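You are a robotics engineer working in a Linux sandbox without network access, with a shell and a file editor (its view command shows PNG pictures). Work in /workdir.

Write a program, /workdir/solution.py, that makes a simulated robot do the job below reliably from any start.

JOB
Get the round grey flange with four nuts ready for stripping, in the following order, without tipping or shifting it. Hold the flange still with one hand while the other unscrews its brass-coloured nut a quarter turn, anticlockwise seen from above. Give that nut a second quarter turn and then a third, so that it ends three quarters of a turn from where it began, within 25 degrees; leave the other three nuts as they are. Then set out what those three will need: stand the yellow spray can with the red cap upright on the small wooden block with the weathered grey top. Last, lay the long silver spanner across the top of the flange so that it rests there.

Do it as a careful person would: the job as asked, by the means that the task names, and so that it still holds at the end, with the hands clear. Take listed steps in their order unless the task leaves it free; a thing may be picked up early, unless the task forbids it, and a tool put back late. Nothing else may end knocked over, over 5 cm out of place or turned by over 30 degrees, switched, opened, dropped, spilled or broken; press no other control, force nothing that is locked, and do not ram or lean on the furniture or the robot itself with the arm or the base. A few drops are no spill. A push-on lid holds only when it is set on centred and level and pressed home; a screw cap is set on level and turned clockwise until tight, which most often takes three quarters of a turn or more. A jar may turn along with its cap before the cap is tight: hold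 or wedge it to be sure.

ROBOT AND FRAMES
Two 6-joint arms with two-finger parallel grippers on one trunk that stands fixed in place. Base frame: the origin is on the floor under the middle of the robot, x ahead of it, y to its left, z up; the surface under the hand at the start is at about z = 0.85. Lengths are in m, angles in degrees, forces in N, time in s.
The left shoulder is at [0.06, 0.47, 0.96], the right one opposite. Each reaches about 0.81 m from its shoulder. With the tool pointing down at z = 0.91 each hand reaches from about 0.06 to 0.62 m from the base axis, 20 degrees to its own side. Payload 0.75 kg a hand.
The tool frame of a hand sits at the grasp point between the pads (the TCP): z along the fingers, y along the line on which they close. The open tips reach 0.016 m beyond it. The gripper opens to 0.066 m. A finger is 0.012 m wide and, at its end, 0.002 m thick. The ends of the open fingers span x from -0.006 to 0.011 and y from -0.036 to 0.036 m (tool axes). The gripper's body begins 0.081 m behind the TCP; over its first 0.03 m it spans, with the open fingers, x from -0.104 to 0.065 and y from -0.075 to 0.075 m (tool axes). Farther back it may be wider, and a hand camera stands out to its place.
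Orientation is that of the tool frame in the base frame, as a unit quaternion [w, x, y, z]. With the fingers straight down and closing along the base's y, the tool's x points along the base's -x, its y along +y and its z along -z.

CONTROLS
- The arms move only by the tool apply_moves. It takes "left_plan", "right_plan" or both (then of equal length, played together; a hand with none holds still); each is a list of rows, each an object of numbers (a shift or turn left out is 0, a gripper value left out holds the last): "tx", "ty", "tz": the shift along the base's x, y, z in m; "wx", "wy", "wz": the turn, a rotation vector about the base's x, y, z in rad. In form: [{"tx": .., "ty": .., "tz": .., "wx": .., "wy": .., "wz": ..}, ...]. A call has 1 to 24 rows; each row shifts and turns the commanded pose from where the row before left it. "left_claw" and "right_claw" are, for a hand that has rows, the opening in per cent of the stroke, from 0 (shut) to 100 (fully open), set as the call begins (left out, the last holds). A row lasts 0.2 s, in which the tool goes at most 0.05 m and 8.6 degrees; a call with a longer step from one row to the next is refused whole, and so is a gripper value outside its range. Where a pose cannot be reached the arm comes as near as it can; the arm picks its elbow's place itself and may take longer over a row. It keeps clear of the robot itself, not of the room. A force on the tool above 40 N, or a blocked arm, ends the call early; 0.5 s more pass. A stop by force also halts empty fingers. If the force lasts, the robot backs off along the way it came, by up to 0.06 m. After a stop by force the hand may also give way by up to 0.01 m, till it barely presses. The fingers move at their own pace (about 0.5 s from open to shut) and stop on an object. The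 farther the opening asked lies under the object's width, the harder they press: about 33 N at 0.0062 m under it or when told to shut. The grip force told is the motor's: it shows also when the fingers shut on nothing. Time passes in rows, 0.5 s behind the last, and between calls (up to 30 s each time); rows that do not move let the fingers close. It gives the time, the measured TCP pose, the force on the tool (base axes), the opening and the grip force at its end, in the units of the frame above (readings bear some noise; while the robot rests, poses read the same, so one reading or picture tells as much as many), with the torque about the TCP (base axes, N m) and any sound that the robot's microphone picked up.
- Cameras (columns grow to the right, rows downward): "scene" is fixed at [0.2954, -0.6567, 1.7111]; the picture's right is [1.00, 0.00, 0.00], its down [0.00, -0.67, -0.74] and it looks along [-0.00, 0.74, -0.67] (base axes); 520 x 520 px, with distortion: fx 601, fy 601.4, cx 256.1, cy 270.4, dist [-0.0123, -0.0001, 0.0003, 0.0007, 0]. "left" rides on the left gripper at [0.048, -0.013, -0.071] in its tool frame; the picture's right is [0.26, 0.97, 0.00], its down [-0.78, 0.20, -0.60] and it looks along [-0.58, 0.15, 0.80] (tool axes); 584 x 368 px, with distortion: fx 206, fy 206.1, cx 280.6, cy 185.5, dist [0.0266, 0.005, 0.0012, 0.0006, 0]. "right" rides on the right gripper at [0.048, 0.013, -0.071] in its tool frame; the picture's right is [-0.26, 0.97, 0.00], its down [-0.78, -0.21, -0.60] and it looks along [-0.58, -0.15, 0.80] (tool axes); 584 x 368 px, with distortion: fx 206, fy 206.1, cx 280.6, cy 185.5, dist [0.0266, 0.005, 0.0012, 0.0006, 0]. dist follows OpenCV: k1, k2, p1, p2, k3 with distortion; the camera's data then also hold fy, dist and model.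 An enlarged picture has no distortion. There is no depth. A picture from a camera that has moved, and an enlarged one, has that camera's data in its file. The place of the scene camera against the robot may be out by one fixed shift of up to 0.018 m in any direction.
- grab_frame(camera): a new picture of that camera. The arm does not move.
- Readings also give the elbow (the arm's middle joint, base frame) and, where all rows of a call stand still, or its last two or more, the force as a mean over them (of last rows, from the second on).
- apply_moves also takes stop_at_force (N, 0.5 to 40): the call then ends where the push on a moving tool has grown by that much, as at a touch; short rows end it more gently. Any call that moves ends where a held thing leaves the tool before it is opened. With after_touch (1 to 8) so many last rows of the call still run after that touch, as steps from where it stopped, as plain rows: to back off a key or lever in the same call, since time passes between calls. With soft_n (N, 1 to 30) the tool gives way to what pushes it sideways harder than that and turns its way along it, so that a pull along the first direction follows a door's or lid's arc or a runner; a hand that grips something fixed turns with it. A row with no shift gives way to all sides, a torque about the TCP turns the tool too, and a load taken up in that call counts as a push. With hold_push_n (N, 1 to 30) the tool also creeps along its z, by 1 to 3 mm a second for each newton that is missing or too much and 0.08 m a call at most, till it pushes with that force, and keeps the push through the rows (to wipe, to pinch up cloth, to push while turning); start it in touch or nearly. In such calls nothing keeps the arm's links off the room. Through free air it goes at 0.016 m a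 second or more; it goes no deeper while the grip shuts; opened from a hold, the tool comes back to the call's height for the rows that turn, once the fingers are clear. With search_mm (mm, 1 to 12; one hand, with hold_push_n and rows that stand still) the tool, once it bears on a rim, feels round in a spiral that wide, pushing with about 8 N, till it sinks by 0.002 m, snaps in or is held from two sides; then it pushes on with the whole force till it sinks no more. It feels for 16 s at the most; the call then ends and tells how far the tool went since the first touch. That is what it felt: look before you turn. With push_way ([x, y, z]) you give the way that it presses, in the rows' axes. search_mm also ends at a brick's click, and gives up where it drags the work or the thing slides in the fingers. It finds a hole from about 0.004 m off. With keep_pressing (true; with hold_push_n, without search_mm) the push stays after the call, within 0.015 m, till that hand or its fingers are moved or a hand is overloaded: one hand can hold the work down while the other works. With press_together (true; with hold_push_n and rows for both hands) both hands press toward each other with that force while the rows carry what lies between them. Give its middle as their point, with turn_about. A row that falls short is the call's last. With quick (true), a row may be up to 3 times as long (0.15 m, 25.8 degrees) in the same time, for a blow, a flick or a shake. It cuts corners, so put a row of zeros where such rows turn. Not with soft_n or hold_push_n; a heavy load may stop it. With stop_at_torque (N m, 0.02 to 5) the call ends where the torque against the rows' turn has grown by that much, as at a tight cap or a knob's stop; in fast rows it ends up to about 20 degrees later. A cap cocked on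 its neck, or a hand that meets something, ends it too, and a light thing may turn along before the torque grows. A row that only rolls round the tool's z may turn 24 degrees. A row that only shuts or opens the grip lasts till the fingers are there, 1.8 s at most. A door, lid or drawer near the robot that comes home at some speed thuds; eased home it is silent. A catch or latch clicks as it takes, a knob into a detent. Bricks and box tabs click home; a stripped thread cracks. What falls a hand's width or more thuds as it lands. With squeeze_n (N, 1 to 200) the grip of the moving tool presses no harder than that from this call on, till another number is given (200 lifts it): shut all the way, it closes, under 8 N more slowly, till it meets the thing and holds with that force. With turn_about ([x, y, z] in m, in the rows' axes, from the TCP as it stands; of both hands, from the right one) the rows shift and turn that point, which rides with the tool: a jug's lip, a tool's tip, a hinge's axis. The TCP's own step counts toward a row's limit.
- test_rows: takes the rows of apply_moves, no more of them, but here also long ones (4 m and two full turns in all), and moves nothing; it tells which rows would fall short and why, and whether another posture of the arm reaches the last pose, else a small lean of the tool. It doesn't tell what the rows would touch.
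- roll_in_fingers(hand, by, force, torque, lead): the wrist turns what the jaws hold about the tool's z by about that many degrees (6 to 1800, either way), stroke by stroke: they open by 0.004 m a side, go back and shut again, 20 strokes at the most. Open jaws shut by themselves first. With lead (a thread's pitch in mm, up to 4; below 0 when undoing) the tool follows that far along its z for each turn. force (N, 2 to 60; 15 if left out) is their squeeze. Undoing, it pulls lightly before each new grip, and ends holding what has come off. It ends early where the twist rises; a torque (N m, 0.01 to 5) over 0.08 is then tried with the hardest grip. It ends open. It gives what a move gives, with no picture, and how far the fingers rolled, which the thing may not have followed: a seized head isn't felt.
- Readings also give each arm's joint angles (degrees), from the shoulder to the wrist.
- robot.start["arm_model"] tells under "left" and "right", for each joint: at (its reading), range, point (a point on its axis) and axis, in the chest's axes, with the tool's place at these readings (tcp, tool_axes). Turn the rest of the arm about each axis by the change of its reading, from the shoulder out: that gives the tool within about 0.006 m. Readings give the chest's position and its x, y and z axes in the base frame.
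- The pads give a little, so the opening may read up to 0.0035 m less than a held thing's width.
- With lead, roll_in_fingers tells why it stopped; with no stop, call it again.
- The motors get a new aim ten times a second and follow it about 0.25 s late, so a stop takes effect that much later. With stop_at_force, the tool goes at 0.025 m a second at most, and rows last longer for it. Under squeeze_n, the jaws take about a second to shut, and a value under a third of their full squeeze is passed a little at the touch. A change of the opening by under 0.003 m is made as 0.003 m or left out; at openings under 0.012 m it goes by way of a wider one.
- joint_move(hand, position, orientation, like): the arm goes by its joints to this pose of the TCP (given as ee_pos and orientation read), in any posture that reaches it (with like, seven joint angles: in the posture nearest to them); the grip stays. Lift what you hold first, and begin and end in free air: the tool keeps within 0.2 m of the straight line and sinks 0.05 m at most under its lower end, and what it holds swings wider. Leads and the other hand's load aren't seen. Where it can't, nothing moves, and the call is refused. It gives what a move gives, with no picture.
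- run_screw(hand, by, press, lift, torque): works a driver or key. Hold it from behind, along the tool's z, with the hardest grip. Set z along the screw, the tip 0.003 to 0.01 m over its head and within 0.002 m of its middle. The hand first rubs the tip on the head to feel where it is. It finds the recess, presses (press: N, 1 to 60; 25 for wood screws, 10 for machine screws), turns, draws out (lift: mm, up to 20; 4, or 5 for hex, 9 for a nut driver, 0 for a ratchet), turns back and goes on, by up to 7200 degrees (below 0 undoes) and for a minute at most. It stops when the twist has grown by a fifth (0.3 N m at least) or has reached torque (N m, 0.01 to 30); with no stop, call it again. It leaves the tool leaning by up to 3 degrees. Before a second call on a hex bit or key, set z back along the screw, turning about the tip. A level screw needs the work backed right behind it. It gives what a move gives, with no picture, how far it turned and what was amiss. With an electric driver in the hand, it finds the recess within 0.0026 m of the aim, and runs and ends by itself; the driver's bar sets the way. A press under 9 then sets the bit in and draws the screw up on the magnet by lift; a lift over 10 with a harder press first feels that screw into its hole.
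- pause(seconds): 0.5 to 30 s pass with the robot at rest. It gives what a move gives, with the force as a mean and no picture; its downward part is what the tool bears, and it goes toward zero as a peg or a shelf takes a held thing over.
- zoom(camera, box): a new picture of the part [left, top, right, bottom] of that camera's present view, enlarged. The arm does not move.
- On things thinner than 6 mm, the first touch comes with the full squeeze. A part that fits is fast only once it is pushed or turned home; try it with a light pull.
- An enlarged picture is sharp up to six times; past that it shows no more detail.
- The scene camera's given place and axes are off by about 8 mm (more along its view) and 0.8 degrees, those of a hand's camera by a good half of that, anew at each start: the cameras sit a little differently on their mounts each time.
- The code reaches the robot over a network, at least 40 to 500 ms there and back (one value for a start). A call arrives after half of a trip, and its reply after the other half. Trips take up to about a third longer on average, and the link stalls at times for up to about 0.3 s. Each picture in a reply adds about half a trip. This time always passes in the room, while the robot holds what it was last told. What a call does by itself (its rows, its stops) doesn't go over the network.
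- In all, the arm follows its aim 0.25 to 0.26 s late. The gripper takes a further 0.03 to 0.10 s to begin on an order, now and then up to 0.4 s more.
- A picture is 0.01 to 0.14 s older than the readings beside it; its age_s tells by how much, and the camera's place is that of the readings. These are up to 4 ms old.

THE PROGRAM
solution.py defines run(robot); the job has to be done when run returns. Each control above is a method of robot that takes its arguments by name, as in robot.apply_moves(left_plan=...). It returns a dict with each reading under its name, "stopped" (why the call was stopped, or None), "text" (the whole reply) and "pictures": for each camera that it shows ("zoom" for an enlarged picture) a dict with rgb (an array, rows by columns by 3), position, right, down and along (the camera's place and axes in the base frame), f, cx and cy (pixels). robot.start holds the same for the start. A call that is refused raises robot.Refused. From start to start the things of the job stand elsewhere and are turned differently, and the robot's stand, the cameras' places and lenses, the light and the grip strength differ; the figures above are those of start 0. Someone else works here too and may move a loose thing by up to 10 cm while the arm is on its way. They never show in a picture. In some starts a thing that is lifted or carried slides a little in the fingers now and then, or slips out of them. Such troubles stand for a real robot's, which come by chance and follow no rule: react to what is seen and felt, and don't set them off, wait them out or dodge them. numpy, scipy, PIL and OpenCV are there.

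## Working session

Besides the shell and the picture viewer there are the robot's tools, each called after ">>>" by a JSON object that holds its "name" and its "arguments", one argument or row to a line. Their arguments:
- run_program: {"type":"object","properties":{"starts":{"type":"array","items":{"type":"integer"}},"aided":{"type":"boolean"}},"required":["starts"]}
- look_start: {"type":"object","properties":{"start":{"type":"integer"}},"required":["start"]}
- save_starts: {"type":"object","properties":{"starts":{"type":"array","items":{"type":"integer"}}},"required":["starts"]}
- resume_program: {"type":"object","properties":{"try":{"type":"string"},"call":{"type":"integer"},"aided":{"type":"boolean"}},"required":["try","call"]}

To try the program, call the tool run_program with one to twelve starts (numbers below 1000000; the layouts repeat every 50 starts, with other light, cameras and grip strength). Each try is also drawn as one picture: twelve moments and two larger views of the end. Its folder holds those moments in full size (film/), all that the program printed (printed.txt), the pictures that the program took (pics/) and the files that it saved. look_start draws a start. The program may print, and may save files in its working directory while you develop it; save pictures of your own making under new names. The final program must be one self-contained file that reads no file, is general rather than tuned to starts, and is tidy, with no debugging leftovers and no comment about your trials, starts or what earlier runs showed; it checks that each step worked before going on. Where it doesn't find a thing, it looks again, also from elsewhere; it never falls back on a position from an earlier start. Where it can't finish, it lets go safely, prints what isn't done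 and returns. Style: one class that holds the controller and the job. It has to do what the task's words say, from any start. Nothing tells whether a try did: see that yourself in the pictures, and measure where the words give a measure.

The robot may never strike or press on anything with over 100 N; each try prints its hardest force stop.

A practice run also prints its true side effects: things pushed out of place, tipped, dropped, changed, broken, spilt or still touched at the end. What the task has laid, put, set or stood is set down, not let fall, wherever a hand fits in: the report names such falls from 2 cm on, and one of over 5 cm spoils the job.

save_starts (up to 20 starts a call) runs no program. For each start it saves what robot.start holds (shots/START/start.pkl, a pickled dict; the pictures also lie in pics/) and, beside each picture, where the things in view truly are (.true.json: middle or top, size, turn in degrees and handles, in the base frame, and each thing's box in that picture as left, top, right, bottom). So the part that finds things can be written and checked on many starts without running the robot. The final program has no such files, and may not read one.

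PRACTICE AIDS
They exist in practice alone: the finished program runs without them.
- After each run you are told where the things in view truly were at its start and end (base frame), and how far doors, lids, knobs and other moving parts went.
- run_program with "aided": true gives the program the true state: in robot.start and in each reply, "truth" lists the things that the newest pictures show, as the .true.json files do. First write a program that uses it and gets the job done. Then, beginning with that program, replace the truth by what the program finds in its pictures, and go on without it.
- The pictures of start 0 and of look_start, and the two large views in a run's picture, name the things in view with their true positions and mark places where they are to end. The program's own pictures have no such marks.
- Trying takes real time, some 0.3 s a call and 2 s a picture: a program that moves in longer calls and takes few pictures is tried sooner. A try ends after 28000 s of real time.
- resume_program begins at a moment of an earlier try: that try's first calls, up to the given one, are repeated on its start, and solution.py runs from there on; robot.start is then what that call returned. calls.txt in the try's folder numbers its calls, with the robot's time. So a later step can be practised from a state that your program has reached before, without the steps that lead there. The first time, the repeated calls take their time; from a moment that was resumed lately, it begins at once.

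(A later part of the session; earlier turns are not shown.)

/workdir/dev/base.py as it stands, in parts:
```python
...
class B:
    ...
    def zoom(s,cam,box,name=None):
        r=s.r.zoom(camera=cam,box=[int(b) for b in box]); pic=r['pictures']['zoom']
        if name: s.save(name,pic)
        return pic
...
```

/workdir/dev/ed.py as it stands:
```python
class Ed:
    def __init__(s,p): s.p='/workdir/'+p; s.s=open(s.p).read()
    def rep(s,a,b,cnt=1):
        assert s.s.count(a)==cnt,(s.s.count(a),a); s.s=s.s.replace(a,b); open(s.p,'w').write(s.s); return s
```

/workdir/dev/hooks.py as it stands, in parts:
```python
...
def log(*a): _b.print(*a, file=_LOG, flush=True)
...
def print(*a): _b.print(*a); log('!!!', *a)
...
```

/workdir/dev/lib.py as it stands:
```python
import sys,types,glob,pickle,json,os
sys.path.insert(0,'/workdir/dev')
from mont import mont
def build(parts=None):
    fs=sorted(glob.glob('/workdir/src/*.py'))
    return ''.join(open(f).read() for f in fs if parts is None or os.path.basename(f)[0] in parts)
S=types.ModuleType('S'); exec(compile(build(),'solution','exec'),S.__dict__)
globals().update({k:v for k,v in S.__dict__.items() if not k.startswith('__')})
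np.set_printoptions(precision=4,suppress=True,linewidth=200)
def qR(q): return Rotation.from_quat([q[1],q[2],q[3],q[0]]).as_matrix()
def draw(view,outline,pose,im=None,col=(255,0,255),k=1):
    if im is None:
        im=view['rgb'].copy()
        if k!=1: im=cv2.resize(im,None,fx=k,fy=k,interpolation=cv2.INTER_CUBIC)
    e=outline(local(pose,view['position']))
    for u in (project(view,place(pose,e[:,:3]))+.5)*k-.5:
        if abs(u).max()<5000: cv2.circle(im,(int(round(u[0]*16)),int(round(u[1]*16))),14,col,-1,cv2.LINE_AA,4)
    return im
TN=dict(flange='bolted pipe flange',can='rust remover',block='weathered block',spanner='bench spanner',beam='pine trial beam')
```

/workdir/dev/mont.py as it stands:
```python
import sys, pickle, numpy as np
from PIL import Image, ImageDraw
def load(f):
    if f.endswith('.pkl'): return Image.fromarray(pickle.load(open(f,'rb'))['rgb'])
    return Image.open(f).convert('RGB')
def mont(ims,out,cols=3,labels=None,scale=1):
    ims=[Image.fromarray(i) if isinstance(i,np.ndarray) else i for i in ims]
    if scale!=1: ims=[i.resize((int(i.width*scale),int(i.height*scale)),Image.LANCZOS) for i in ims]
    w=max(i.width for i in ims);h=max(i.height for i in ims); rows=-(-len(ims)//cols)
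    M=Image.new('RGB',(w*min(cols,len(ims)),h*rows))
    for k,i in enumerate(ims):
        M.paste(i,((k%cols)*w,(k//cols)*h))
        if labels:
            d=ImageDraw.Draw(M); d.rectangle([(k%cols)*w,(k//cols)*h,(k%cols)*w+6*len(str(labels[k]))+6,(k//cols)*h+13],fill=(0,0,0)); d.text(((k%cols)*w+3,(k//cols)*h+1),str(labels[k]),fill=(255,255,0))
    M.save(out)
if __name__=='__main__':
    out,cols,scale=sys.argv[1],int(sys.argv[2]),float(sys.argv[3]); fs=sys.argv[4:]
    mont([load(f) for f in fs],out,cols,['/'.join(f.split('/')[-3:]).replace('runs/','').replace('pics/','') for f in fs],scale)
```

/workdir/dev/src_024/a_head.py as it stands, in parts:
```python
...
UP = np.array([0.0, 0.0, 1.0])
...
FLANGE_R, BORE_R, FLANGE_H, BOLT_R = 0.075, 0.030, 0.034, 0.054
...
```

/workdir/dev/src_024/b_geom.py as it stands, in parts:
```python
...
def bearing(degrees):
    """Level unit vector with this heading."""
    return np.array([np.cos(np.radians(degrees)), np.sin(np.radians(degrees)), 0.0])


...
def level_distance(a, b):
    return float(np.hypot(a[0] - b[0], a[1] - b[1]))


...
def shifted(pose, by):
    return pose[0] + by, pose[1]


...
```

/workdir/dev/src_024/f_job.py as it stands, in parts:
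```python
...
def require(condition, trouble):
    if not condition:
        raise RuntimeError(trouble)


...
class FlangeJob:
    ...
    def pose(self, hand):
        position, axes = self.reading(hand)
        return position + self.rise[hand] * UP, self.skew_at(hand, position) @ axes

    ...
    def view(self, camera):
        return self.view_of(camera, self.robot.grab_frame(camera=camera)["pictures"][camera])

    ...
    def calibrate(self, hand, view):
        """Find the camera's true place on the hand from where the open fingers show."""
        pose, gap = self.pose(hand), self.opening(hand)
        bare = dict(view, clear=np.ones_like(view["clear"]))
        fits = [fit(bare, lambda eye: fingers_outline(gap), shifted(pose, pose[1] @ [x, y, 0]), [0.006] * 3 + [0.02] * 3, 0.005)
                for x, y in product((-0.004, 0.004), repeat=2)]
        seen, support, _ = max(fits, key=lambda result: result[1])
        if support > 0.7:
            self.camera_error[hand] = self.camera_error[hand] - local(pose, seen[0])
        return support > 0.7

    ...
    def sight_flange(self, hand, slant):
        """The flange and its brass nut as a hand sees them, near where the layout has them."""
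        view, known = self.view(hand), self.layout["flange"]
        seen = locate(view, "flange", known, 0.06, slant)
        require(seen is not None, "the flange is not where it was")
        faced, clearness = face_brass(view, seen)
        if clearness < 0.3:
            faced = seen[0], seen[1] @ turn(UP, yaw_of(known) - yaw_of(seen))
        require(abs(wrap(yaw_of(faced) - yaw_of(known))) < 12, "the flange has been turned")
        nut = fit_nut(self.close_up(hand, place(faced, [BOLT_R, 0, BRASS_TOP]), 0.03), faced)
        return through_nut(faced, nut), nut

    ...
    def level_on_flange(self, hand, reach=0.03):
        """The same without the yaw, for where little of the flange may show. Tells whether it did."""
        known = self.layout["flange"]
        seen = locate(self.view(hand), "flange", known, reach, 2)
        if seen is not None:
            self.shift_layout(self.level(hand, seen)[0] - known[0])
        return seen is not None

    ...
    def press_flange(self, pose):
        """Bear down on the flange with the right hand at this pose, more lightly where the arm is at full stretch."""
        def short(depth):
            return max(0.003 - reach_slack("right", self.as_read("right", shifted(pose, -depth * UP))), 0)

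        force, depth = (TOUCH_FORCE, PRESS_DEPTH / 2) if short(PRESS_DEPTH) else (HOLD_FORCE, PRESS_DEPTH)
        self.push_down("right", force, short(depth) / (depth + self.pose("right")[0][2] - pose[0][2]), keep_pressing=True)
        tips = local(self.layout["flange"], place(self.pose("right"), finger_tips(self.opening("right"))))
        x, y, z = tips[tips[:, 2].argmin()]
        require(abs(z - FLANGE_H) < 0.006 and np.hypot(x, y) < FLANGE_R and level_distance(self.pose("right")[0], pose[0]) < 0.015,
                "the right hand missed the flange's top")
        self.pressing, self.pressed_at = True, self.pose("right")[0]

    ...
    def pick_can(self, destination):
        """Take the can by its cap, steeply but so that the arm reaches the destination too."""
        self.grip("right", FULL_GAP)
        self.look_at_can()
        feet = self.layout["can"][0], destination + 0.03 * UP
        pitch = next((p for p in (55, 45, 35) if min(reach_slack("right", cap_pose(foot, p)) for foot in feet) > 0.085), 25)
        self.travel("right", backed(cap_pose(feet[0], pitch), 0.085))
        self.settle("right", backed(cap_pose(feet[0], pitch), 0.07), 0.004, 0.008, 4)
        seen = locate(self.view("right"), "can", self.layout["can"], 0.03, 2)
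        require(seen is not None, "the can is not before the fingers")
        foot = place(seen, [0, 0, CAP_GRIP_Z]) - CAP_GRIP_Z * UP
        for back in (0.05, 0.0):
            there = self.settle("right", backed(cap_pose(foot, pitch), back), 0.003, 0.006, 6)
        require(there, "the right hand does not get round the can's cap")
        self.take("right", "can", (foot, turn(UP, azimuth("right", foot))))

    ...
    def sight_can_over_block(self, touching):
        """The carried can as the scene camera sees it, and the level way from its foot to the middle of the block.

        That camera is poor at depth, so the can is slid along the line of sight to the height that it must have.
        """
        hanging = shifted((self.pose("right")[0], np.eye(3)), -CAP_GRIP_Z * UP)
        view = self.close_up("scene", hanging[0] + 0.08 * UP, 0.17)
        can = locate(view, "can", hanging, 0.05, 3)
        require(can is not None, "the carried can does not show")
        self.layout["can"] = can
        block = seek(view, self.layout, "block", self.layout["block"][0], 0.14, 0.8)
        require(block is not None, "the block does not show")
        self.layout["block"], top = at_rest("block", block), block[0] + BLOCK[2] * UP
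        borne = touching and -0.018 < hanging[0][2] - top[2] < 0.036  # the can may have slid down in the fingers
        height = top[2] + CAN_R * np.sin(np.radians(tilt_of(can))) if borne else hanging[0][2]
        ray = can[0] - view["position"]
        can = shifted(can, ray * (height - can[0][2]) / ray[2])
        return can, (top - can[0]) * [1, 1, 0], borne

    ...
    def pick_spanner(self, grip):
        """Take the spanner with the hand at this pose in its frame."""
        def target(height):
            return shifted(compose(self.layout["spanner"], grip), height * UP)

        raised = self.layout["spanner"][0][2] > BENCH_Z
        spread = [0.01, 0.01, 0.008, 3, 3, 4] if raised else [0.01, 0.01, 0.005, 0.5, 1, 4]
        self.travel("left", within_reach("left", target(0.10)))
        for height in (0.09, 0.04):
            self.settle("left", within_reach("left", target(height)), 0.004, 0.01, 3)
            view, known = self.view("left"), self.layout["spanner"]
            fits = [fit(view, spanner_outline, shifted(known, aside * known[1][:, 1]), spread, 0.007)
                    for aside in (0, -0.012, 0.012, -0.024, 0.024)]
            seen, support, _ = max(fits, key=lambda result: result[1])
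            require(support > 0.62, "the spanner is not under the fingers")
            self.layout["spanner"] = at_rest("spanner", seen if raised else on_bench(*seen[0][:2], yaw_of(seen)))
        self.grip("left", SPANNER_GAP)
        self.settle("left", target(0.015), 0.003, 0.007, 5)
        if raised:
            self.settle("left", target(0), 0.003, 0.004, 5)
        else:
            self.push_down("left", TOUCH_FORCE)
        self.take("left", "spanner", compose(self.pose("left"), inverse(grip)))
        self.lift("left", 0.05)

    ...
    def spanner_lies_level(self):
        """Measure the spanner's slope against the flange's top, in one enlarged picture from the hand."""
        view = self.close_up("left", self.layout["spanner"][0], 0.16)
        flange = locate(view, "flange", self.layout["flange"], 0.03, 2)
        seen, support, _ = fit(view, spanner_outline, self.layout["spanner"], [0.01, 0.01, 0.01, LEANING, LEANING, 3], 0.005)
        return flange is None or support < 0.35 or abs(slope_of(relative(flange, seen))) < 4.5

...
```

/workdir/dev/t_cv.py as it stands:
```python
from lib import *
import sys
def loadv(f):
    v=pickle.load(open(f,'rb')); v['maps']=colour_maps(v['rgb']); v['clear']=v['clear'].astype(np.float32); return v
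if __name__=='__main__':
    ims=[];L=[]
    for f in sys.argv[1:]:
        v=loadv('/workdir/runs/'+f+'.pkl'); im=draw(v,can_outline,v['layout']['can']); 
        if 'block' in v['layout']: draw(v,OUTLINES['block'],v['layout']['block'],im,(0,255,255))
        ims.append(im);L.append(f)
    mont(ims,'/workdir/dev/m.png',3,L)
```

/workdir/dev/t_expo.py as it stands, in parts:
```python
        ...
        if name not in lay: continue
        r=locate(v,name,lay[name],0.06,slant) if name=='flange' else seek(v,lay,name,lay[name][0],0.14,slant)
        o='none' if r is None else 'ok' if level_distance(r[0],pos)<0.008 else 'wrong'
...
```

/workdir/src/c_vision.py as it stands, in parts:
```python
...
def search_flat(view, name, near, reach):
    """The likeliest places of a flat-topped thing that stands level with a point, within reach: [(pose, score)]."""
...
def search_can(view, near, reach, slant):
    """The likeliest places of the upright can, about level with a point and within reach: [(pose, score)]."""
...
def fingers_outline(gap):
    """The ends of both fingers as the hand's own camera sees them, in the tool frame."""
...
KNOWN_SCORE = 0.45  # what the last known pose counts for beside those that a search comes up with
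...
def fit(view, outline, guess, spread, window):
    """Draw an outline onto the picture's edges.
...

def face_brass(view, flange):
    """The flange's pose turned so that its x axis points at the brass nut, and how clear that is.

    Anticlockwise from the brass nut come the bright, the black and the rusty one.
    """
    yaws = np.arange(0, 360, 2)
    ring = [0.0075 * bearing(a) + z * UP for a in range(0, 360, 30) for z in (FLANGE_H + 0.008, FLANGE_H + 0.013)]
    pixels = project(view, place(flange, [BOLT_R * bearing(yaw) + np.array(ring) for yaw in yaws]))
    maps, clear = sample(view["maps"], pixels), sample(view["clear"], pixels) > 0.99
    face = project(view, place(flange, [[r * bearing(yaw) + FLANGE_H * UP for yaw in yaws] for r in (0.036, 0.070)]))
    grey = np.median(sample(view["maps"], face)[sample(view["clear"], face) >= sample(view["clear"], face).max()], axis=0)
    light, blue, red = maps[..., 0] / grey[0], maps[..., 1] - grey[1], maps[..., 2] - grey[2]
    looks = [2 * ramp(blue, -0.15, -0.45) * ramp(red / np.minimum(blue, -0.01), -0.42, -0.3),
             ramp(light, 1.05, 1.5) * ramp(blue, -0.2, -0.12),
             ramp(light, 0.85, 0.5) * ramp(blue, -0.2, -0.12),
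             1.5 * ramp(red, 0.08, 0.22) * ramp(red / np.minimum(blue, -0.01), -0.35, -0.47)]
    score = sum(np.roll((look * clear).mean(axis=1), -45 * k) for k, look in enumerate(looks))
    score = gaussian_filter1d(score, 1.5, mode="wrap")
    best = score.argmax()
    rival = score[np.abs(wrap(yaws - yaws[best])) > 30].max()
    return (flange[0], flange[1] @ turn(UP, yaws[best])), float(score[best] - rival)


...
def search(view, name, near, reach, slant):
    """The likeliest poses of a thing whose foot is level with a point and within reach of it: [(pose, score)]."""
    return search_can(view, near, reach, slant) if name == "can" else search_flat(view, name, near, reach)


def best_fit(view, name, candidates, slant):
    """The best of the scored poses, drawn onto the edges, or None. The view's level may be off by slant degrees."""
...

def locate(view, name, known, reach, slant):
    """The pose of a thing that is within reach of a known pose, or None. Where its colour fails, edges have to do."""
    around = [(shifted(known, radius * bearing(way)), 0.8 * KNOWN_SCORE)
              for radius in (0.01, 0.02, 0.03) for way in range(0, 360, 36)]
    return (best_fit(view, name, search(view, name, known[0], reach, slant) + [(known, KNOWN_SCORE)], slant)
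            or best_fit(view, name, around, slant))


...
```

```bash
cd /workdir/dev; export OMP_NUM_THREADS=1; cp src_024/c_vision.py ../src/c_vision.py; grep -n "locate(" ../src/*.py; python3 - <<'E'
from ed import Ed
e=Ed('src/c_vision.py')
e.rep('''def face_brass(view, flange):''','''def fit_any(view, outline, guesses, spread, window):
    """The best of the fits from several guesses: the pose, and how well it fits where enough of it shows."""
    fits = [fit(view, outline, guess, spread, window) for guess in guesses]
    return max(((pose, support * min(1.0, visible / 0.4)) for pose, support, visible in fits), key=lambda best: best[1])


def face_brass(view, flange):''')
e.rep('''def locate(view, name, known, reach, slant):
    """The pose of a thing that is within reach of a known pose, or None."""
    return best_fit(view, name, search(view, name, known[0], reach, slant) + [(known, KNOWN_SCORE)], slant)
''','''def locate_can(view, known, reach, slant):
    """The can's pose within reach of a known pose, or None."""
    return best_fit(view, "can", search_can(view, known[0], reach, slant) + [(known, KNOWN_SCORE)], slant)


def locate_flange(view, known, reach, slant):
    """The flange's pose within reach of a known pose, or None. Its edges decide, since its grey may be washed out."""
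    shifts = [radius * bearing(way) for radius in (0.01, 0.02) for way in range(0, 360, 60)]
    guesses = [shifted(known, shift) for shift in shifts + [rise * UP for rise in (0, -0.01, 0.01, -0.02, 0.02)]]
    guesses += [pose for pose, _ in search_flat(view, "flange", known[0], reach)]
    seen, support = fit_any(view, flange_outline, guesses, [0.02, 0.02, 0.004 * slant, slant, slant, 0.01], 0.008)
    return seen if support > 0.5 else None
''')
e=Ed('src/f_job.py')
e.rep('locate(view, "flange", known, 0.06, slant)','locate_flange(view, known, 0.06, slant)')
e.rep('locate(self.view(hand), "flange", known, reach, 2)','locate_flange(self.view(hand), known, reach, 2)')
e.rep('locate(view, "flange", self.layout["flange"], 0.03, 2)','locate_flange(view, self.layout["flange"], 0.03, 2)')
e.rep('locate(self.view("right"), "can", self.layout["can"], 0.03, 2)','locate_can(self.view("right"), self.layout["can"], 0.03, 2)')
e.rep('locate(view, "can", hanging, 0.05, 3)','locate_can(view, hanging, 0.05, 3)')
e.rep('''        fits = [fit(bare, lambda eye: fingers_outline(gap), shifted(pose, pose[1] @ [x, y, 0]), [0.006] * 3 + [0.02] * 3, 0.005)
                for x, y in product((-0.004, 0.004), repeat=2)]
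        seen, support, _ = max(fits, key=lambda result: result[1])
''','''        guesses = [shifted(pose, pose[1] @ [x, y, 0]) for x, y in product((-0.004, 0.004), repeat=2)]
        seen, support = fit_any(bare, lambda eye: fingers_outline(gap), guesses, [0.006] * 3 + [0.02] * 3, 0.005)
''')
e.rep('''            view, known = self.view("left"), self.layout["spanner"]
            fits = [fit(view, spanner_outline, shifted(known, aside * known[1][:, 1]), spread, 0.007)
                    for aside in (0, -0.012, 0.012, -0.024, 0.024)]
            seen, support, _ = max(fits, key=lambda result: result[1])
''','''            known = self.layout["spanner"]
            guesses = [shifted(known, aside * known[1][:, 1]) for aside in (0, -0.012, 0.012, -0.024, 0.024)]
            seen, support = fit_any(self.view("left"), spanner_outline, guesses, spread, 0.007)
''')
E
grep -h "> fit " ../runs/02[1-4]*/log.txt | awk '{print $(NF-4)}' | tr -d ')' | sort -n | head -5; grep -n "calibrate" ../src/f_job.py
```

```text
../src/c_vision.py:390:def locate(view, name, known, reach, slant):
../src/f_job.py:264:        seen = locate(view, "flange", known, 0.06, slant)
../src/f_job.py:283:        seen = locate(self.view(hand), "flange", known, reach, 2)
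../src/f_job.py:490:        seen = locate(self.view("right"), "can", self.layout["can"], 0.03, 2)
../src/f_job.py:530:        can = locate(view, "can", hanging, 0.05, 3)
../src/f_job.py:614:        flange = locate(view, "flange", self.layout["flange"], 0.03, 2)
0.447
0.447
0.4621
0.4621
0.4621
200:    def calibrate(self, hand, view):
677:            self.calibrate(hand, self.view_of(hand, self.robot.start["pictures"][hand]))
```

```bash
cd /workdir/dev; export OMP_NUM_THREADS=1; cat > t_spv.py <<'E'
from t_cv import *
import re
out=[]
for run in sorted(glob.glob('/workdir/runs/02[2-4]_*')):
    L=open(run+'/log.txt').read().split('\n'); on=0
    for a in L:
        if a.startswith('=='): on=2 if a=='== pick_spanner' else 0
        m=re.match(r'  v(\d+)_left$',a)
        if m and on:
            on-=1; v=loadv(f'{run}/v{m[1]}_left.pkl'); known=v['layout']['spanner']
            fits=[fit(v,spanner_outline,shifted(known,a*known[1][:,1]),[0.01,0.01,0.005,0.5,1,4],0.007) for a in (0,-0.012,0.012,-0.024,0.024)]
            b=max(fits,key=lambda r:r[1]); out.append((round(b[2],2),round(b[1],2),os.path.basename(run),m[1]))
print(len(out),sorted(out)[:8]); print(sorted(out,key=lambda r:r[1])[:25])
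E
python3 t_spv.py; sed -i 's/locate(v,name,lay\[name\],0.06,slant)/locate_flange(v,lay[name],0.06,slant)/' t_expo.py; (python3 t_expo.py 235 left,right > o1.txt &  python3 t_expo.py 260 right > o2.txt; wait); cat o1.txt o2.txt
```

```text
62 [(0.47, 1.0, '022_start32', '207'), (0.48, 0.98, '022_start32', '219'), (0.48, 1.0, '022_start32', '184'), (0.49, 1.0, '023_start57', '161'), (0.49, 1.0, '023_start57', '174'), (0.52, 0.98, '024_start66', '229'), (0.53, 0.09, '022_start32', '210'), (0.54, 0.06, '023_start57', '164')]
[(0.66, 0.06, '022_start1', '215'), (0.67, 0.06, '023_start53', '158'), (0.54, 0.06, '023_start57', '164'), (0.53, 0.09, '022_start32', '210'), (0.61, 0.12, '024_start73', '382'), (0.64, 0.22, '023_start52', '170'), (0.64, 0.28, '024_start66', '215'), (0.65, 0.52, '022_start34', '177'), (0.56, 0.63, '022_start34', '207'), (0.57, 0.75, '022_start34', '204'), (0.62, 0.78, '022_start33', '239'), (0.64, 0.79, '022_start33', '242'), (0.65, 0.91, '022_start31', '203'), (0.65, 0.95, '023_start54', '208'), (0.64, 0.98, '022_start26', '243'), (0.48, 0.98, '022_start32', '219'), (0.66, 0.98, '023_start52', '167'), (0.52, 0.98, '024_start66', '229'), (0.57, 0.98, '024_start66', '232'), (0.62, 0.98, '024_start71', '195'), (0.67, 0.99, '022_start23', '357'), (0.55, 0.99, '022_start32', '187'), (0.67, 0.99, '022_start34', '174'), (0.66, 0.99, '023_start52', '180'), (0.65, 0.99, '023_start52', '183')]
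('left', 'block', 2.0, 'ok') 1
('left', 'flange', 2.0, 'ok') 39
('left', 'flange', 4.0, 'ok') 23
('left', 'spanner', 2.0, 'none') 2
('left', 'spanner', 2.0, 'ok') 28
('right', 'can', 2.0, 'ok') 33
('right', 'flange', 2.0, 'ok') 29
('right', 'flange', 2.0, 'wrong') 1
('right', 'flange', 4.0, 'ok') 21
023_start50/314:spanner:none 023_start73/44:flange:wrong:11 024_start66/209:spanner:none
('right', 'can', 2.0, 'ok') 33
('right', 'flange', 2.0, 'none') 2
('right', 'flange', 2.0, 'ok') 27
('right', 'flange', 2.0, 'wrong') 1
('right', 'flange', 4.0, 'ok') 21
023_start73/44:flange:wrong:10 024_start61/18:flange:none 024_start66/51:flange:none
```

```bash
cd /workdir/dev; grep -nE "plan_hold|hold miss|Trouble|== (press_flange|hold_flange|set_can)" ../runs/024_start73/log.txt | cut -c1-260 | head -60; awk '/== hold_flange/{c++} c==1' ../runs/024_start73/log.txt | head -50 | cut -c1-220
```

```text
48:  > plan_hold () -> (5.384, ([-11.7 77.8 69.9] yaw -160.8 tilt 104.0), 0.062, [-0.8421 -1.1513], -57.28, [   2.2778    0.071     5.2803   14.0039 -102.1262  -32.5831   -0.8421   -1.1513])
53:  > plan_hold () -> (7.513, ([-3.0 78.8 70.2] yaw 18.5 tilt 104.0), 0.062, [-3.7655  1.7827], -146.6, [  -1.7566    0.071    -0.4255   14.0064   59.7783 -121.9247   -3.7655    1.7827])
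54:== set_can_aside
91:== hold_flange
102:  > plan_hold () -> (5.386, ([-6.8 82.7 70.0] yaw -158.0 tilt 104.0), 0.062, [-0.8056 -1.115 ], -57.08, [  -2.5306    0.0745    8.2446   13.966  -101.9061  -32.5784   -0.8056   -1.115 ])
116:== press_flange
118:  = hold miss [-2.6 -2.2 25.8] tip r [72.9 25.8] slack [8.8]
119:!!! Trouble: the right hand missed the flange's top.
170:  > plan_hold () -> (5.604, ([-5.3 79.3 69.4] yaw -160.5 tilt 104.0), 0.062, [-2.3421  0.0937], -59.05, [  -1.6214    0.071     3.8553   14.012  -107.0641  -34.3914   -2.3421    0.0937])
171:== hold_flange
181:  > plan_hold () -> (6.006, ([-0.2 84.6 69.3] yaw -157.4 tilt 104.7), 0.062, [-2.3658  0.0652], -58.92, [  -5.2838    0.0754    6.8362   14.6611 -108.4355  -34.4102   -2.3658    0.0652])
194:== press_flange
196:  = hold miss [-3.8 -1.7 20.5] tip r [74.3 20.6] slack [5.7]
197:!!! Trouble: the right hand missed the flange's top.
248:  > plan_hold () -> (5.676, ([-3.1 78.5 71.1] yaw 18.4 tilt 104.0), 0.062, [-3.453  1.034], -142, [  -5.7911    0.071     1.3645   14.0008   67.453  -117.2972   -3.453     1.034 ])
249:== hold_flange
259:  > plan_hold () -> (5.439, ([-3.8 84.7 71.3] yaw 17.9 tilt 104.2), 0.062, [-3.4076  1.0659], -141.9, [  -5.887     0.0775    2.0064   14.1667   69.5075 -117.3604   -3.4076    1.0659])
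270:== press_flange
273:  = hold miss [-3.2 -5.3 1.9] tip r [78.5 1.5] slack [4.7]
274:!!! Trouble: the right hand missed the flange's top.
324:  > plan_hold () -> (6.803, ([-5.9 78.8 69.6] yaw -161.8 tilt 104.2), 0.062, [-1.2266 -0.1973], 44.32, [  -1.4842    0.071     2.6132   14.2182 -105.9928   68.9189   -1.2266   -0.1973])
325:== hold_flange
335:  > plan_hold () -> (6.674, ([-2.2 84.6 69.6] yaw -159.5 tilt 104.5), 0.062, [-1.173  -0.2737], 44.58, [  -4.7267    0.076     5.2608   14.5276 -106.066    68.9986   -1.173    -0.2737])
346:== press_flange
349:  = hold miss [-6.3 -3.3 -1.6] tip r [78.0 -1.9] slack [4.5]
350:!!! Trouble: the right hand missed the flange's top.
406:  > plan_hold () -> (7.077, ([-7.8 77.8 71.2] yaw 17.7 tilt 104.0), 0.062, [-3.9615  0.2712], -78.58, [ -2.2711   0.071    0.7409  14.0029  68.0101 -53.9933  -3.9615   0.2712])
407:== hold_flange
417:  > plan_hold () -> (5.704, ([-5.0 83.4 71.2] yaw 16.2 tilt 103.5), 0.062, [-3.9912  0.3558], -78.62, [ -4.5162   0.076    0.1234  13.5495  68.5504 -53.9833  -3.9912   0.3558])
426:== press_flange
429:  = hold miss [-7.2 -2.3 -0.6] tip r [78.0 -0.5] slack [3.8]
430:!!! Trouble: the right hand missed the flange's top.
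480:  > plan_hold () -> (7.459, ([1.3 79.8 69.4] yaw -163.1 tilt 104.0), 0.062, [-3.6861  1.1857], -104.8, [  -6.4764    0.071     1.206    14.0086 -107.3579  -80.1874   -3.6861    1.1857])
481:== hold_flange
491:  > plan_hold () -> (7.095, ([1.7 85.5 69.0] yaw -163.7 tilt 102.3), 0.062, [-3.6823  1.1189], -104.7, [  -6.3453    0.0755    1.4929   12.258  -108.2119  -80.2493   -3.6823    1.1189])
502:== press_flange
505:  = hold miss [-3.7 -4.3 0.9] tip r [75.6 1.9] slack [5.0]
506:!!! Trouble: the right hand missed the flange's top.
556:  > plan_hold () -> (7.628, ([11.5 85.8 60.9] yaw 42.2 tilt 105.5), 0.062, [-0.0047  0.406 ], -95.77, [ -3.544    0.071    4.8009  15.4962  29.012  -71.2201  -0.0047   0.406 ])
557:== hold_flange
567:  > plan_hold () -> (7.863, ([13.0 90.6 62.6] yaw 31.2 tilt 102.6), 0.062, [0.045  0.4985], -95.54, [ -5.8455   0.0763   1.9776  12.6105  34.0067 -71.199    0.045    0.4985])
578:== press_flange
581:  = hold miss [-4.4 -0.8 6.6] tip r [74.0 5.2] slack [6.5]
895:!!! Trouble: the spanner is not under the fingers.
== hold_flange
#42 t148 R1 right_claw=93.9 [313.2 -298.0 1146.5] cmd [0.0 0.0 0.0] 0d err [-0.2 -0.1 0.5] rot 0.3 F [-7 -9 -12] gap 61.9 0N o [1160.5] -0 
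#43 t153 R24 [489.2 46.2 1026.1] cmd [175.6 347.9 -111.6] 103d err [0.4 -3.7 -8.8] rot 1.9 F [-13 -16 -2] gap 61.9 0N o [1160.5] -1 
#44 t157 R17 [508.2 175.0 960.3] cmd [17.5 127.1 -64.0] 30d err [1.5 1.7 -1.8] rot 1.5 F [-22 -29 1] gap 61.9 0N o [1160.6] 0 
#45 t158 R2 [508.8 180.7 963.3] cmd [-0.2 4.4 -4.4] 0d err [0.8 1.3 7.4] rot 0.8 F [-0 -2 4] gap 61.9 0N o [1160.6] 0 
  > settle (right, 0.004, 0.008, 4) -> True
  v046_right
  > best_fit (flange, 2) -> ([556.5 243.0 851.8] yaw -0.0 tilt 0.5)
  > level (right) -> ([557.4 243.3 850.0] yaw -0.0 tilt 0.0)
     skew [1.4 -2.5 4.4] rise [11.7]
  > level_on_flange (right) -> True
  > plan_hold () -> (5.386, ([-6.8 82.7 70.0] yaw -158.0 tilt 104.0), 0.062, [-0.8056 -1.115 ], -57.08, [  -2.5306    0.0745    8.2446   13.966  -101.9061  -32.5784   -0.8056   -1.115 ])
#47 t166 R4 [499.0 182.1 940.0] cmd [-5.8 0.0 -22.3] 3d err [-4.0 1.4 -1.0] rot 1.4 F [4 4 4] gap 61.9 0N o [1160.6] -0 
#48 t167 R2 [502.2 180.1 928.6] cmd [4.0 -1.4 -6.7] 0d err [-0.8 -0.6 -4.7] rot 1.9 F [-13 -7 6] gap 61.9 0N o [1160.6] 0 
  > settle (right, 0.004, 0.008, 4) -> True
  v049_right
  > best_fit (flange, 2) -> ([552.3 245.4 850.9] yaw 0.0 tilt 0.5)
  > level (right) -> ([552.5 244.7 850.0] yaw -0.0 tilt 0.0)
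     skew [1.0 -2.2 4.4] rise [11.1]
  > level_on_flange (right) -> True
#50 t168 R3 [503.1 180.1 929.3] cmd [-4.1 2.0 -7.5] 0d err [5.0 -2.0 8.2] rot 1.1 F [7 2 6] gap 61.9 0N o [1160.6] 1 
#51 t169 R3 [502.3 181.1 931.4] cmd [-5.0 2.0 -7.9] 0d err [4.2 -1.0 10.0] rot 0.5 F [10 2 9] gap 61.9 0N o [1160.6] -0 
#52 t171 R3 [502.3 180.3 933.7] cmd [-4.2 1.0 -9.3] 0d err [4.2 -1.8 11.6] rot 1.5 F [15 1 9] gap 61.9 0N o [1160.6] 1 
#53 t172 R3 [502.8 179.8 935.1] cmd [-4.2 1.8 -10.8] 0d err [4.7 -2.3 12.2] rot 2.5 F [-3 -8 22] gap 61.9 0N o [1160.6] 1 
  > settle (right, 0.002, 0.007, 6) -> False
== press_flange
#54 t175 R14 hold_push_n=3 keep_pressing=True [502.3 179.8 934.6] cmd [0.0 0.0 0.0] 0d err [-0.5 0.0 -0.5] rot 2.3 F [12 -2 13] gap 61.9 0N o [1160.6] 1 
  = hold miss [-2.6 -2.2 25.8] tip r [72.9 25.8] slack [8.8]
!!! Trouble: the right hand missed the flange's top.
== withdraw
#55 t177 R7 [496.0 181.6 931.7] cmd [0.0 0.0 40.0] 2d err [-6.3 1.8 -42.9] rot 1.5 F [18 7 -3] gap 61.9 0N o [1160.6] 0 
#56 t179 R7 [491.8 186.1 942.7] cmd [6.3 -1.8 42.9] 0d err [-10.5 6.3 -31.9] rot 4.5 F [-2 -3 -7] gap 61.9 0N o [1160.6] 1 
#57 t181 R6 [503.4 182.7 986.7] cmd [10.5 -6.3 31.9] 0d err [1.1 2.9 12.1] rot 3.1 F [16 17 -5] gap 61.9 0N o [1160.6] 0 
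#58 t186 R24 [583.5 -22.8 1073.5] cmd [75.0 -207.6 80.4] 35d err [5.1 2.1 6.4] rot 2.7 F [23 19 3] gap 61.9 0N o [1160.6] -0 
#59 t192 R24 [343.4 -552.9 1177.3] cmd [-243.4 -523.2 76.6] 140d err [3.3 -6.9 27.2] rot 0.8 F [12 -2 8] gap 61.9 0N o [1160.6] -0 
#60 t193 R4 [311.1 -564.3 1183.0] cmd [-30.6 -10.8 5.1] 10d err [-1.7 -0.6 0.6] rot 0.7 F [8 -2 3] gap 61.9 0N o [1160.6] -0 
#61 t194 R1 right_claw=100.0 [310.4 -564.3 1183.1] cmd [0.0 0.0 0.0] 0d err [-0.7 0.0 0.1] rot 0.8 F [7 -2 0] gap 65.9 0N o [1160.6] 0 
== turn_nut
  v062_scene
  > best_fit (flange, 0.8) -> ([550.6 244.4 847.5] yaw 0.0 tilt 0.3)
  v063_scene
  > fit (([552.6 244.6 850.1] yaw 0.0 tilt 0.9), 0.9744, 1) moved [2.0 0.3 2.6]
  > face_brass () -> (([552.6 244.6 850.1] yaw 134.0 tilt 0.9), 2.882)
  > fit_nut () -> (([514.8 283.7 849.3] yaw 148.6 tilt 0.9), 1)
  > best_fit (can, 0.8) -> ([377.5 -240.6 850.6] yaw 0.0 tilt 0.9)
  > best_fit (block, 0.8) -> ([356.7 64.3 849.0] yaw 45.3 tilt 0.4)
  > best_fit (spanner, 0.8) -> ([418.3 454.8 849.8] yaw 88.2 tilt 0.1)
  > best_fit (beam, 0.8) -> ([538.4 -127.7 851.3] yaw 90.8 tilt 0.4)
#64 t206 L13 [484.3 275.1 1013.4] cmd [181.9 -104.7 -143.6] 5d err [-4.6 1.3 -3.6] rot 0.7 F [-15 8 -5] gap 65.9 0N o [1183.7] 2 
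  v065_scene
```

```bash
cd /workdir/dev; sed -n '255,275p;343,350p' ../runs/024_start73/log.txt | cut -c1-220; ls *.py | tr '\n' ' '
```

```text
  > best_fit (flange, 2) -> ([562.9 241.1 849.6] yaw 0.0 tilt 0.5)
  > level (right) -> ([563.7 240.4 850.0] yaw 0.0 tilt 0.0)
     skew [1.5 -1.8 5.4] rise [13.1]
  > level_on_flange (right) -> True
  > plan_hold () -> (5.439, ([-3.8 84.7 71.3] yaw 17.9 tilt 104.2), 0.062, [-3.4076  1.0659], -141.9, [  -5.887     0.0775    2.0064   14.1667   69.5075 -117.3604   -3.4076    1.0659])
#109 t382 R4 [502.0 179.9 934.6] cmd [6.0 -6.3 -21.3] 3d err [-3.4 1.1 -5.8] rot 3.2 F [-8 -22 6] gap 61.9 0N o [1161.4] 2 
  > settle (right, 0.004, 0.008, 4) -> True
  v110_right
  > best_fit (flange, 2) -> ([561.6 239.5 850.3] yaw 0.0 tilt 0.1)
  > level (right) -> ([561.7 239.5 850.0] yaw 0.0 tilt 0.0)
     skew [1.4 -1.8 5.4] rise [12.7]
  > level_on_flange (right) -> True
#111 t383 R3 [504.1 179.1 932.5] cmd [1.4 -2.0 -11.6] 0d err [0.7 1.2 9.5] rot 2.4 F [1 6 4] gap 61.9 0N o [1161.4] 0 
#112 t384 R3 [503.8 177.4 919.4] cmd [-0.7 -1.2 -10.2] 0d err [0.4 -0.5 -2.9] rot 2.5 F [-3 -4 4] gap 61.9 0N o [1161.5] -0 
  > settle (right, 0.002, 0.007, 6) -> True
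== press_flange
#113 t388 R14 hold_push_n=3 keep_pressing=True [504.1 177.2 910.3] cmd [0.0 0.0 0.0] 0d err [0.3 -0.2 -9.1] rot 2.3 F [-6 -16 13] gap 61.6 0N o [1161.5] 0 
#114 t391 R14 hold_push_n=3 keep_pressing=True [504.2 177.4 910.3] cmd [0.0 0.0 0.0] 0d err [0.1 0.2 0.0] rot 1.7 F [-5 -11 13] gap 61.4 0N o [1161.4] 1 
  = hold miss [-3.2 -5.3 1.9] tip r [78.5 1.5] slack [4.7]
!!! Trouble: the right hand missed the flange's top.
== withdraw
  > level_on_flange (right) -> True
#140 t491 R3 [501.1 180.9 923.3] cmd [-1.9 -0.2 -11.3] 0d err [0.7 -1.2 0.6] rot 1.7 F [2 6 4] gap 61.9 0N o [1160.4] 1 
  > settle (right, 0.002, 0.007, 6) -> True
== press_flange
#141 t495 R14 hold_push_n=3 keep_pressing=True [500.8 180.1 906.7] cmd [0.0 0.0 0.0] 0d err [-0.3 -0.8 -16.6] rot 1.1 F [-6 -8 9] gap 61.6 0N o [1160.5] 0 
#142 t498 R14 hold_push_n=3 keep_pressing=True [500.8 180.1 906.7] cmd [0.0 0.0 0.0] 0d err [0.0 0.0 0.0] rot 1.0 F [-7 -10 10] gap 61.6 0N o [1160.5] -1 
  = hold miss [-6.3 -3.3 -1.6] tip r [78.0 -1.9] slack [4.5]
!!! Trouble: the right hand missed the flange's top.
base.py calib.py cols.py e1.py e10.py e2.py e3.py e4.py e5.py e6.py e7.py e8.py e9.py ed.py full.py grid.py hooks.py joints.py layouts.py lib.py mk.py mont.py rect.py show.py sum.py t_23.py t_66.py t_73.py t_aside.py t_b2.py t_bare.py t_bias.py t_calls.py t_can.py t_can2.py t_can3.py t_cb.py t_clip.py t_cv.py t_dims.py t_dims2.py t_expo.py t_fl.py t_fl2.py t_h23.py t_hold.py t_inrun.py t_lev.py t_moves.py t_nut.py t_places.py t_plan.py t_plan2.py t_plan3.py t_scene.py t_scene2.py t_seek.py t_shift.py t_skew.py t_sp.py t_sp3.py t_sp4.py t_spl.py t_spv.py t_tips.py t_tmp.py t_truth.py t_wrist.py topview.py unused.py 
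```

```bash
cd /workdir; cat > solution.py <<'E'
def run(robot):
    robot.grab_frame(camera="right")
    r = robot.grab_frame(camera="scene")
    robot.zoom(camera="scene", box=[310, 130, 430, 250])
E
sed -n 110,116p runs/024_start73/calls.txt | cut -c1-160; sed -n 140,143p runs/024_start73/calls.txt | cut -c1-160
```

```text
110 381.8 s grab_frame
111 383.1 s apply_moves
112 384.3 s apply_moves
113 387.6 s apply_moves
114 391.0 s apply_moves
115 393.0 s apply_moves
116 394.8 s apply_moves
140 491.2 s apply_moves
141 494.6 s apply_moves
142 497.9 s apply_moves
143 499.9 s apply_moves
```

>>> {"name": "resume_program", "arguments": {
  "try": "024_start73",
  "call": 114,
  "aided": true
}}

```text
start 73: the program ran to its end; ended at 391 s after 3 calls; force stops 0; side effects: flange is still touched; picture: runs/025_start73/film.png
truly, at the start (base frame, m): bolted pipe flange middle [0.558, 0.23, 0.867], turned -2.0 degrees; brass flange nut middle [0.521, 0.269, 0.896], turned to 1080.0 degrees (shut 0.0, open 1440.0); rust remover middle [0.295, -0.249, 0.967], turned -116.0 degrees; weathered block middle [0.367, 0.056, 0.87], turned 43.0 degrees; bench spanner middle [0.426, 0.444, 0.853], turned 88.0 degrees; bracket with rivet middle [0.53, 0.44, 0.885], turned 90.0 degrees; impact wrench socket middle [0.568, -0.572, 1.087], turned to 0.0 degrees (shut 0.0, open 360.0); nut collar middle [0.521, 0.269, 0.89], slid to 0.0053 (shut -0.001, open 0.009); cable splice middle [0.51, 0.62, 0.857], turned 90.0 degrees; rusty flange nut middle [0.597, 0.267, 0.891], turned to -0.0 degrees (shut 0.0, open 1440.0); zinc flange nut middle [0.519, 0.193, 0.891], turned to -0.0 degrees (shut 0.0, open 1440.0); nut collar middle [0.519, 0.193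, 0.885], slid to -0.0 (shut -0.001, open 0.009); trigger middle [0.641, -0.466, 1.029], slid to -0.0 (shut 0.0, open 0.008); first brass screw middle [0.54, -0.3, 0.931], slid to 0.0 (shut 0.0, open 0.029); impact driver chuck middle [0.606, -0.682, 1.087], turned to 0.0 degrees (shut 0.0, open 360.0); trigger middle [0.641, -0.574, 1.029], slid to -0.0 (shut 0.0, open 0.008)
truly, at the end (base frame, m): bolted pipe flange middle [0.559, 0.231, 0.867], turned -2.0 degrees; brass flange nut middle [0.522, 0.27, 0.896], turned to 1080.0 degrees (shut 0.0, open 1440.0); rust remover middle [0.378, -0.25, 0.968], turned -124.0 degrees; weathered block middle [0.353, 0.052, 0.87], turned 44.0 degrees; bench spanner middle [0.426, 0.444, 0.853], turned 88.0 degrees; zinc flange nut middle [0.519, 0.194, 0.891], turned to -0.0 degrees (shut 0.0, open 1440.0); nut collar middle [0.519, 0.194, 0.885], slid to -0.0 (shut -0.001, open 0.009); nut collar middle [0.522, 0.27, 0.89], slid to 0.0052 (shut -0.001, open 0.009); black flange nut middle [0.595, 0.191, 0.891], turned to -0.0 degrees (shut 0.0, open 1440.0); nut collar middle [0.595, 0.191, 0.885], slid to -0.0 (shut -0.001, open 0.009); rusty flange nut middle [0.598, 0.268, 0.891], turned to -0.0 degrees (shut 0.0, open 1440.0); nut collar middle [0.598, 0.268, 0.885], slid to -0.0 (shut -0.001, open 0.009); spare purple battery pack middle [0.74, 0.18, 0.882], turned 100.0 degrees; charge check button middle [0.731, 0.117, 0.87], slid to -0.0 (shut 0.0, open 0.003); bracket with rivet middle [0.53, 0.44, 0.885], turned 90.0 degrees; pine trial beam middle [0.54, -0.14, 0.885], turned 90.0 degrees
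truly, parts that move: brass flange nut turns from 0 (shut) to 1440 (open) degrees: 1080 at the start, 1080 to 1080 on the way, 1080 at the end; impact wrench socket turns from 0 (shut) to 360 (open) degrees: 0 at the start, 0 to 0 on the way, 0 at the end; nut collar slides from -1 (shut) to 9 (open) mm: 5.3 at the start, -0 to 5.3 on the way, -0 at the end; rusty flange nut turns from 0 (shut) to 1440 (open) degrees: -0 at the start, -0 to -0 on the way, -0 at the end; zinc flange nut turns from 0 (shut) to 1440 (open) degrees: -0 at the start, -0 to -0 on the way, -0 at the end; trigger slides from 0 (shut) to 8 (open) mm: -0 at the start, -0 to -0 on the way, -0 at the end; first brass screw slides from 0 (shut) to 29 (open) mm: 0 at the start, 0 to 0 on the way, 0 at the end; impact driver chuck turns from 0 (shut) to 360 (open) degrees: 0 at the start, 0 to 0 on the way, 0 at the end
```

```bash
cd /workdir/dev; ls ../runs/025_start73/pics; python3 - <<'E'
from lib import *
fs=sorted(glob.glob('/workdir/runs/025_start73/pics/*.png'))[-3:]
mont([cv2.imread(f)[...,::-1].copy() for f in fs],'/workdir/dev/m.png',3,[os.path.basename(f) for f in fs])
E
```

```text
139_right.json
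139_right.png
140_scene.json
140_scene.png
141_zoom.json
141_zoom.png
```

View /workdir/dev/m.png

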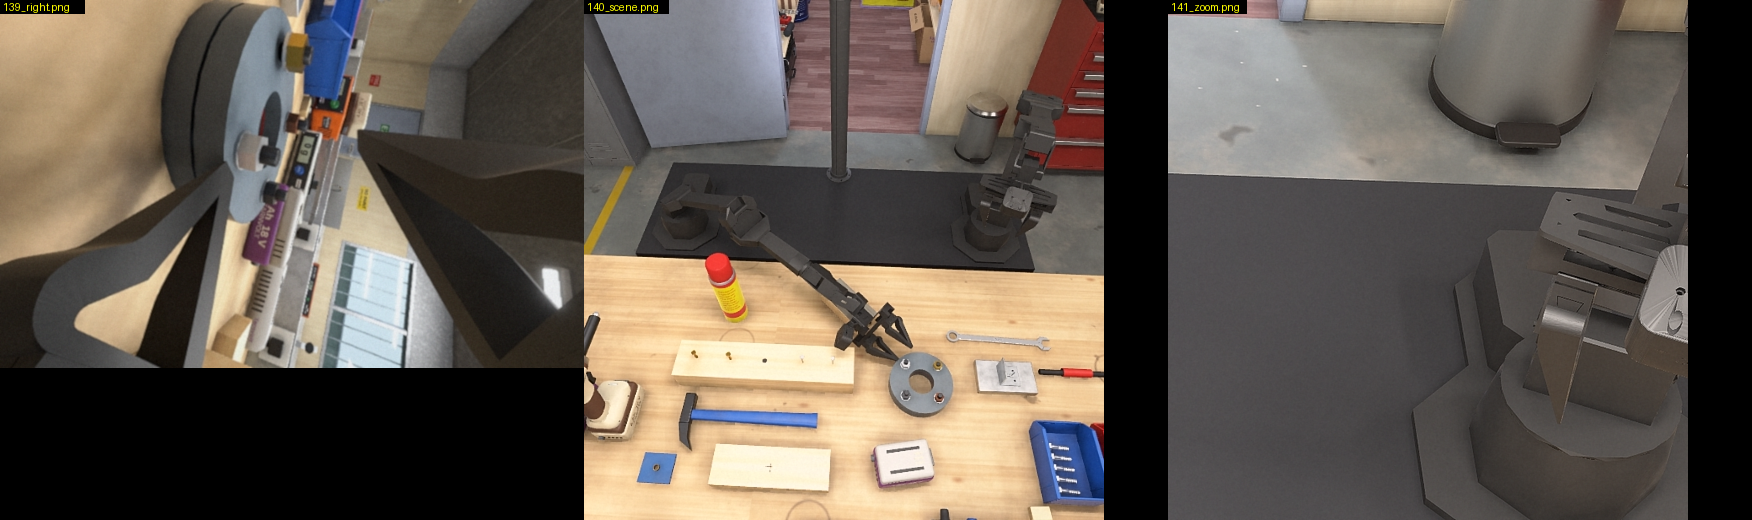

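```bash
cd /workdir/dev; python3 - <<'E'
from ed import Ed
e=Ed('src/f_job.py')
e.rep('''        x, y, z = tips[tips[:, 2].argmin()]
        require(abs(z - FLANGE_H) < 0.006 and np.hypot(x, y) < FLANGE_R and level_distance(self.pose("right")[0], pose[0]) < 0.015,
                "the right hand missed the flange's top")
''','''        x, y, z = tips[tips[:, 2].argmin()]
        on_top = abs(z - FLANGE_H) < 0.006 and np.hypot(x, y) < FLANGE_R + 0.005
        require(on_top and level_distance(self.pose("right")[0], pose[0]) < 0.015, "the right hand missed the flange")
''')
E
cd ../src; awk 'length>120{print FILENAME": "FNR": "$0}' *.py
```

```text
c_vision.py: 83:         block=plain * ramp(blue, 0.01, 0.05) * ramp(blue, 0.20, 0.15) * ramp(light, 0.42, 0.55) * ramp(light, 1.04, 0.96),
c_vision.py: 156:         (1, CAP_R, (0.197, 0.213, 0.229)), (1, CAN_R, (0.037, 0.050, 0.178)), (0, CAN_R, (0.012, 0.024, 0.063, 0.115, 0.165))]
c_vision.py: 158:     + [(height > 0.18, -1, 0, side * (CAN_R + 0.006), height) for side in (1, -1) for height in (0.08, 0.14, 0.20, 0.22)]
c_vision.py: 164:     x, y, z = np.meshgrid(*[np.arange(-reach, reach, 0.004)] * 2, 0.004 * np.arange(-int(2 * slant - 1), int(2 * slant)))
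c_vision.py: 174:     scores = np.where(red, classes["red"], classes["yellow"]) @ weights / np.maximum(clear[:, weights > 0].sum(axis=1), 18)
c_vision.py: 348:     grey = np.median(sample(view["maps"], face)[sample(view["clear"], face) >= sample(view["clear"], face).max()], axis=0)
d_body.py: 19:     return np.vstack([c[:4] + t * (c[4:8] - c[:4]) for c in hulls for t in np.linspace(0, 1, 6)] + [c[8:] for c in hulls])
e_plan.py: 64:         novelty = [np.linalg.norm(place(compose(flange, hold.pose), BODY_POINTS) - body, axis=1).mean() for hold in failed]
e_plan.py: 83:         ranges = 2 * [(gap, [(-130, 130), (0.040, 0.071), (-50, 50), (14, 65), rolls, (-150, 150 - STROKE_ROOM), (-26, 26), (-26, 26)])
e_plan.py: 87:         best = differential_evolution(cost, bounds, args=(gap,), popsize=9, maxiter=25 if like else 60, tol=0, seed=seed,
f_job.py: 146:             stretched = reach_slack(hand, self.reading(hand)) < 0.025  # here the joints' friction reads as a large force
f_job.py: 182:         return dict(picture, position=position, **{a: now[1] @ then[1].T @ picture[a] for a in ("right", "down", "along")})
f_job.py: 229:                 seen = face_brass(near, fit(near, flange_outline, seen, [0.03, 0.03, 0.03, 0.8, 0.8, 0.01], 0.003)[0])[0]
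f_job.py: 292:             return hand_clearance(dict(can=self.layout["can"]), "right", compose(self.layout["flange"], hold.pose), hold.gap)
f_job.py: 327:         self.push_down("right", force, short(depth) / (depth + self.pose("right")[0][2] - pose[0][2]), keep_pressing=True)
f_job.py: 422:                 require(np.linalg.norm(self.pose("right")[0] - self.pressed_at) < 0.008, "the right hand has lost its hold")
f_job.py: 486:         pitch = next((p for p in (55, 45, 35) if min(reach_slack("right", cap_pose(foot, p)) for foot in feet) > 0.085), 25)
f_job.py: 564:             if borne and np.hypot(along / 2.5, across) < 0.007 + 0.0012 * attempt and tilt_of(can) < 3.5 + 0.3 * attempt:
f_job.py: 613:         seen, support, _ = fit(view, spanner_outline, self.layout["spanner"], [0.01, 0.01, 0.01, LEANING, LEANING, 3], 0.005)
```

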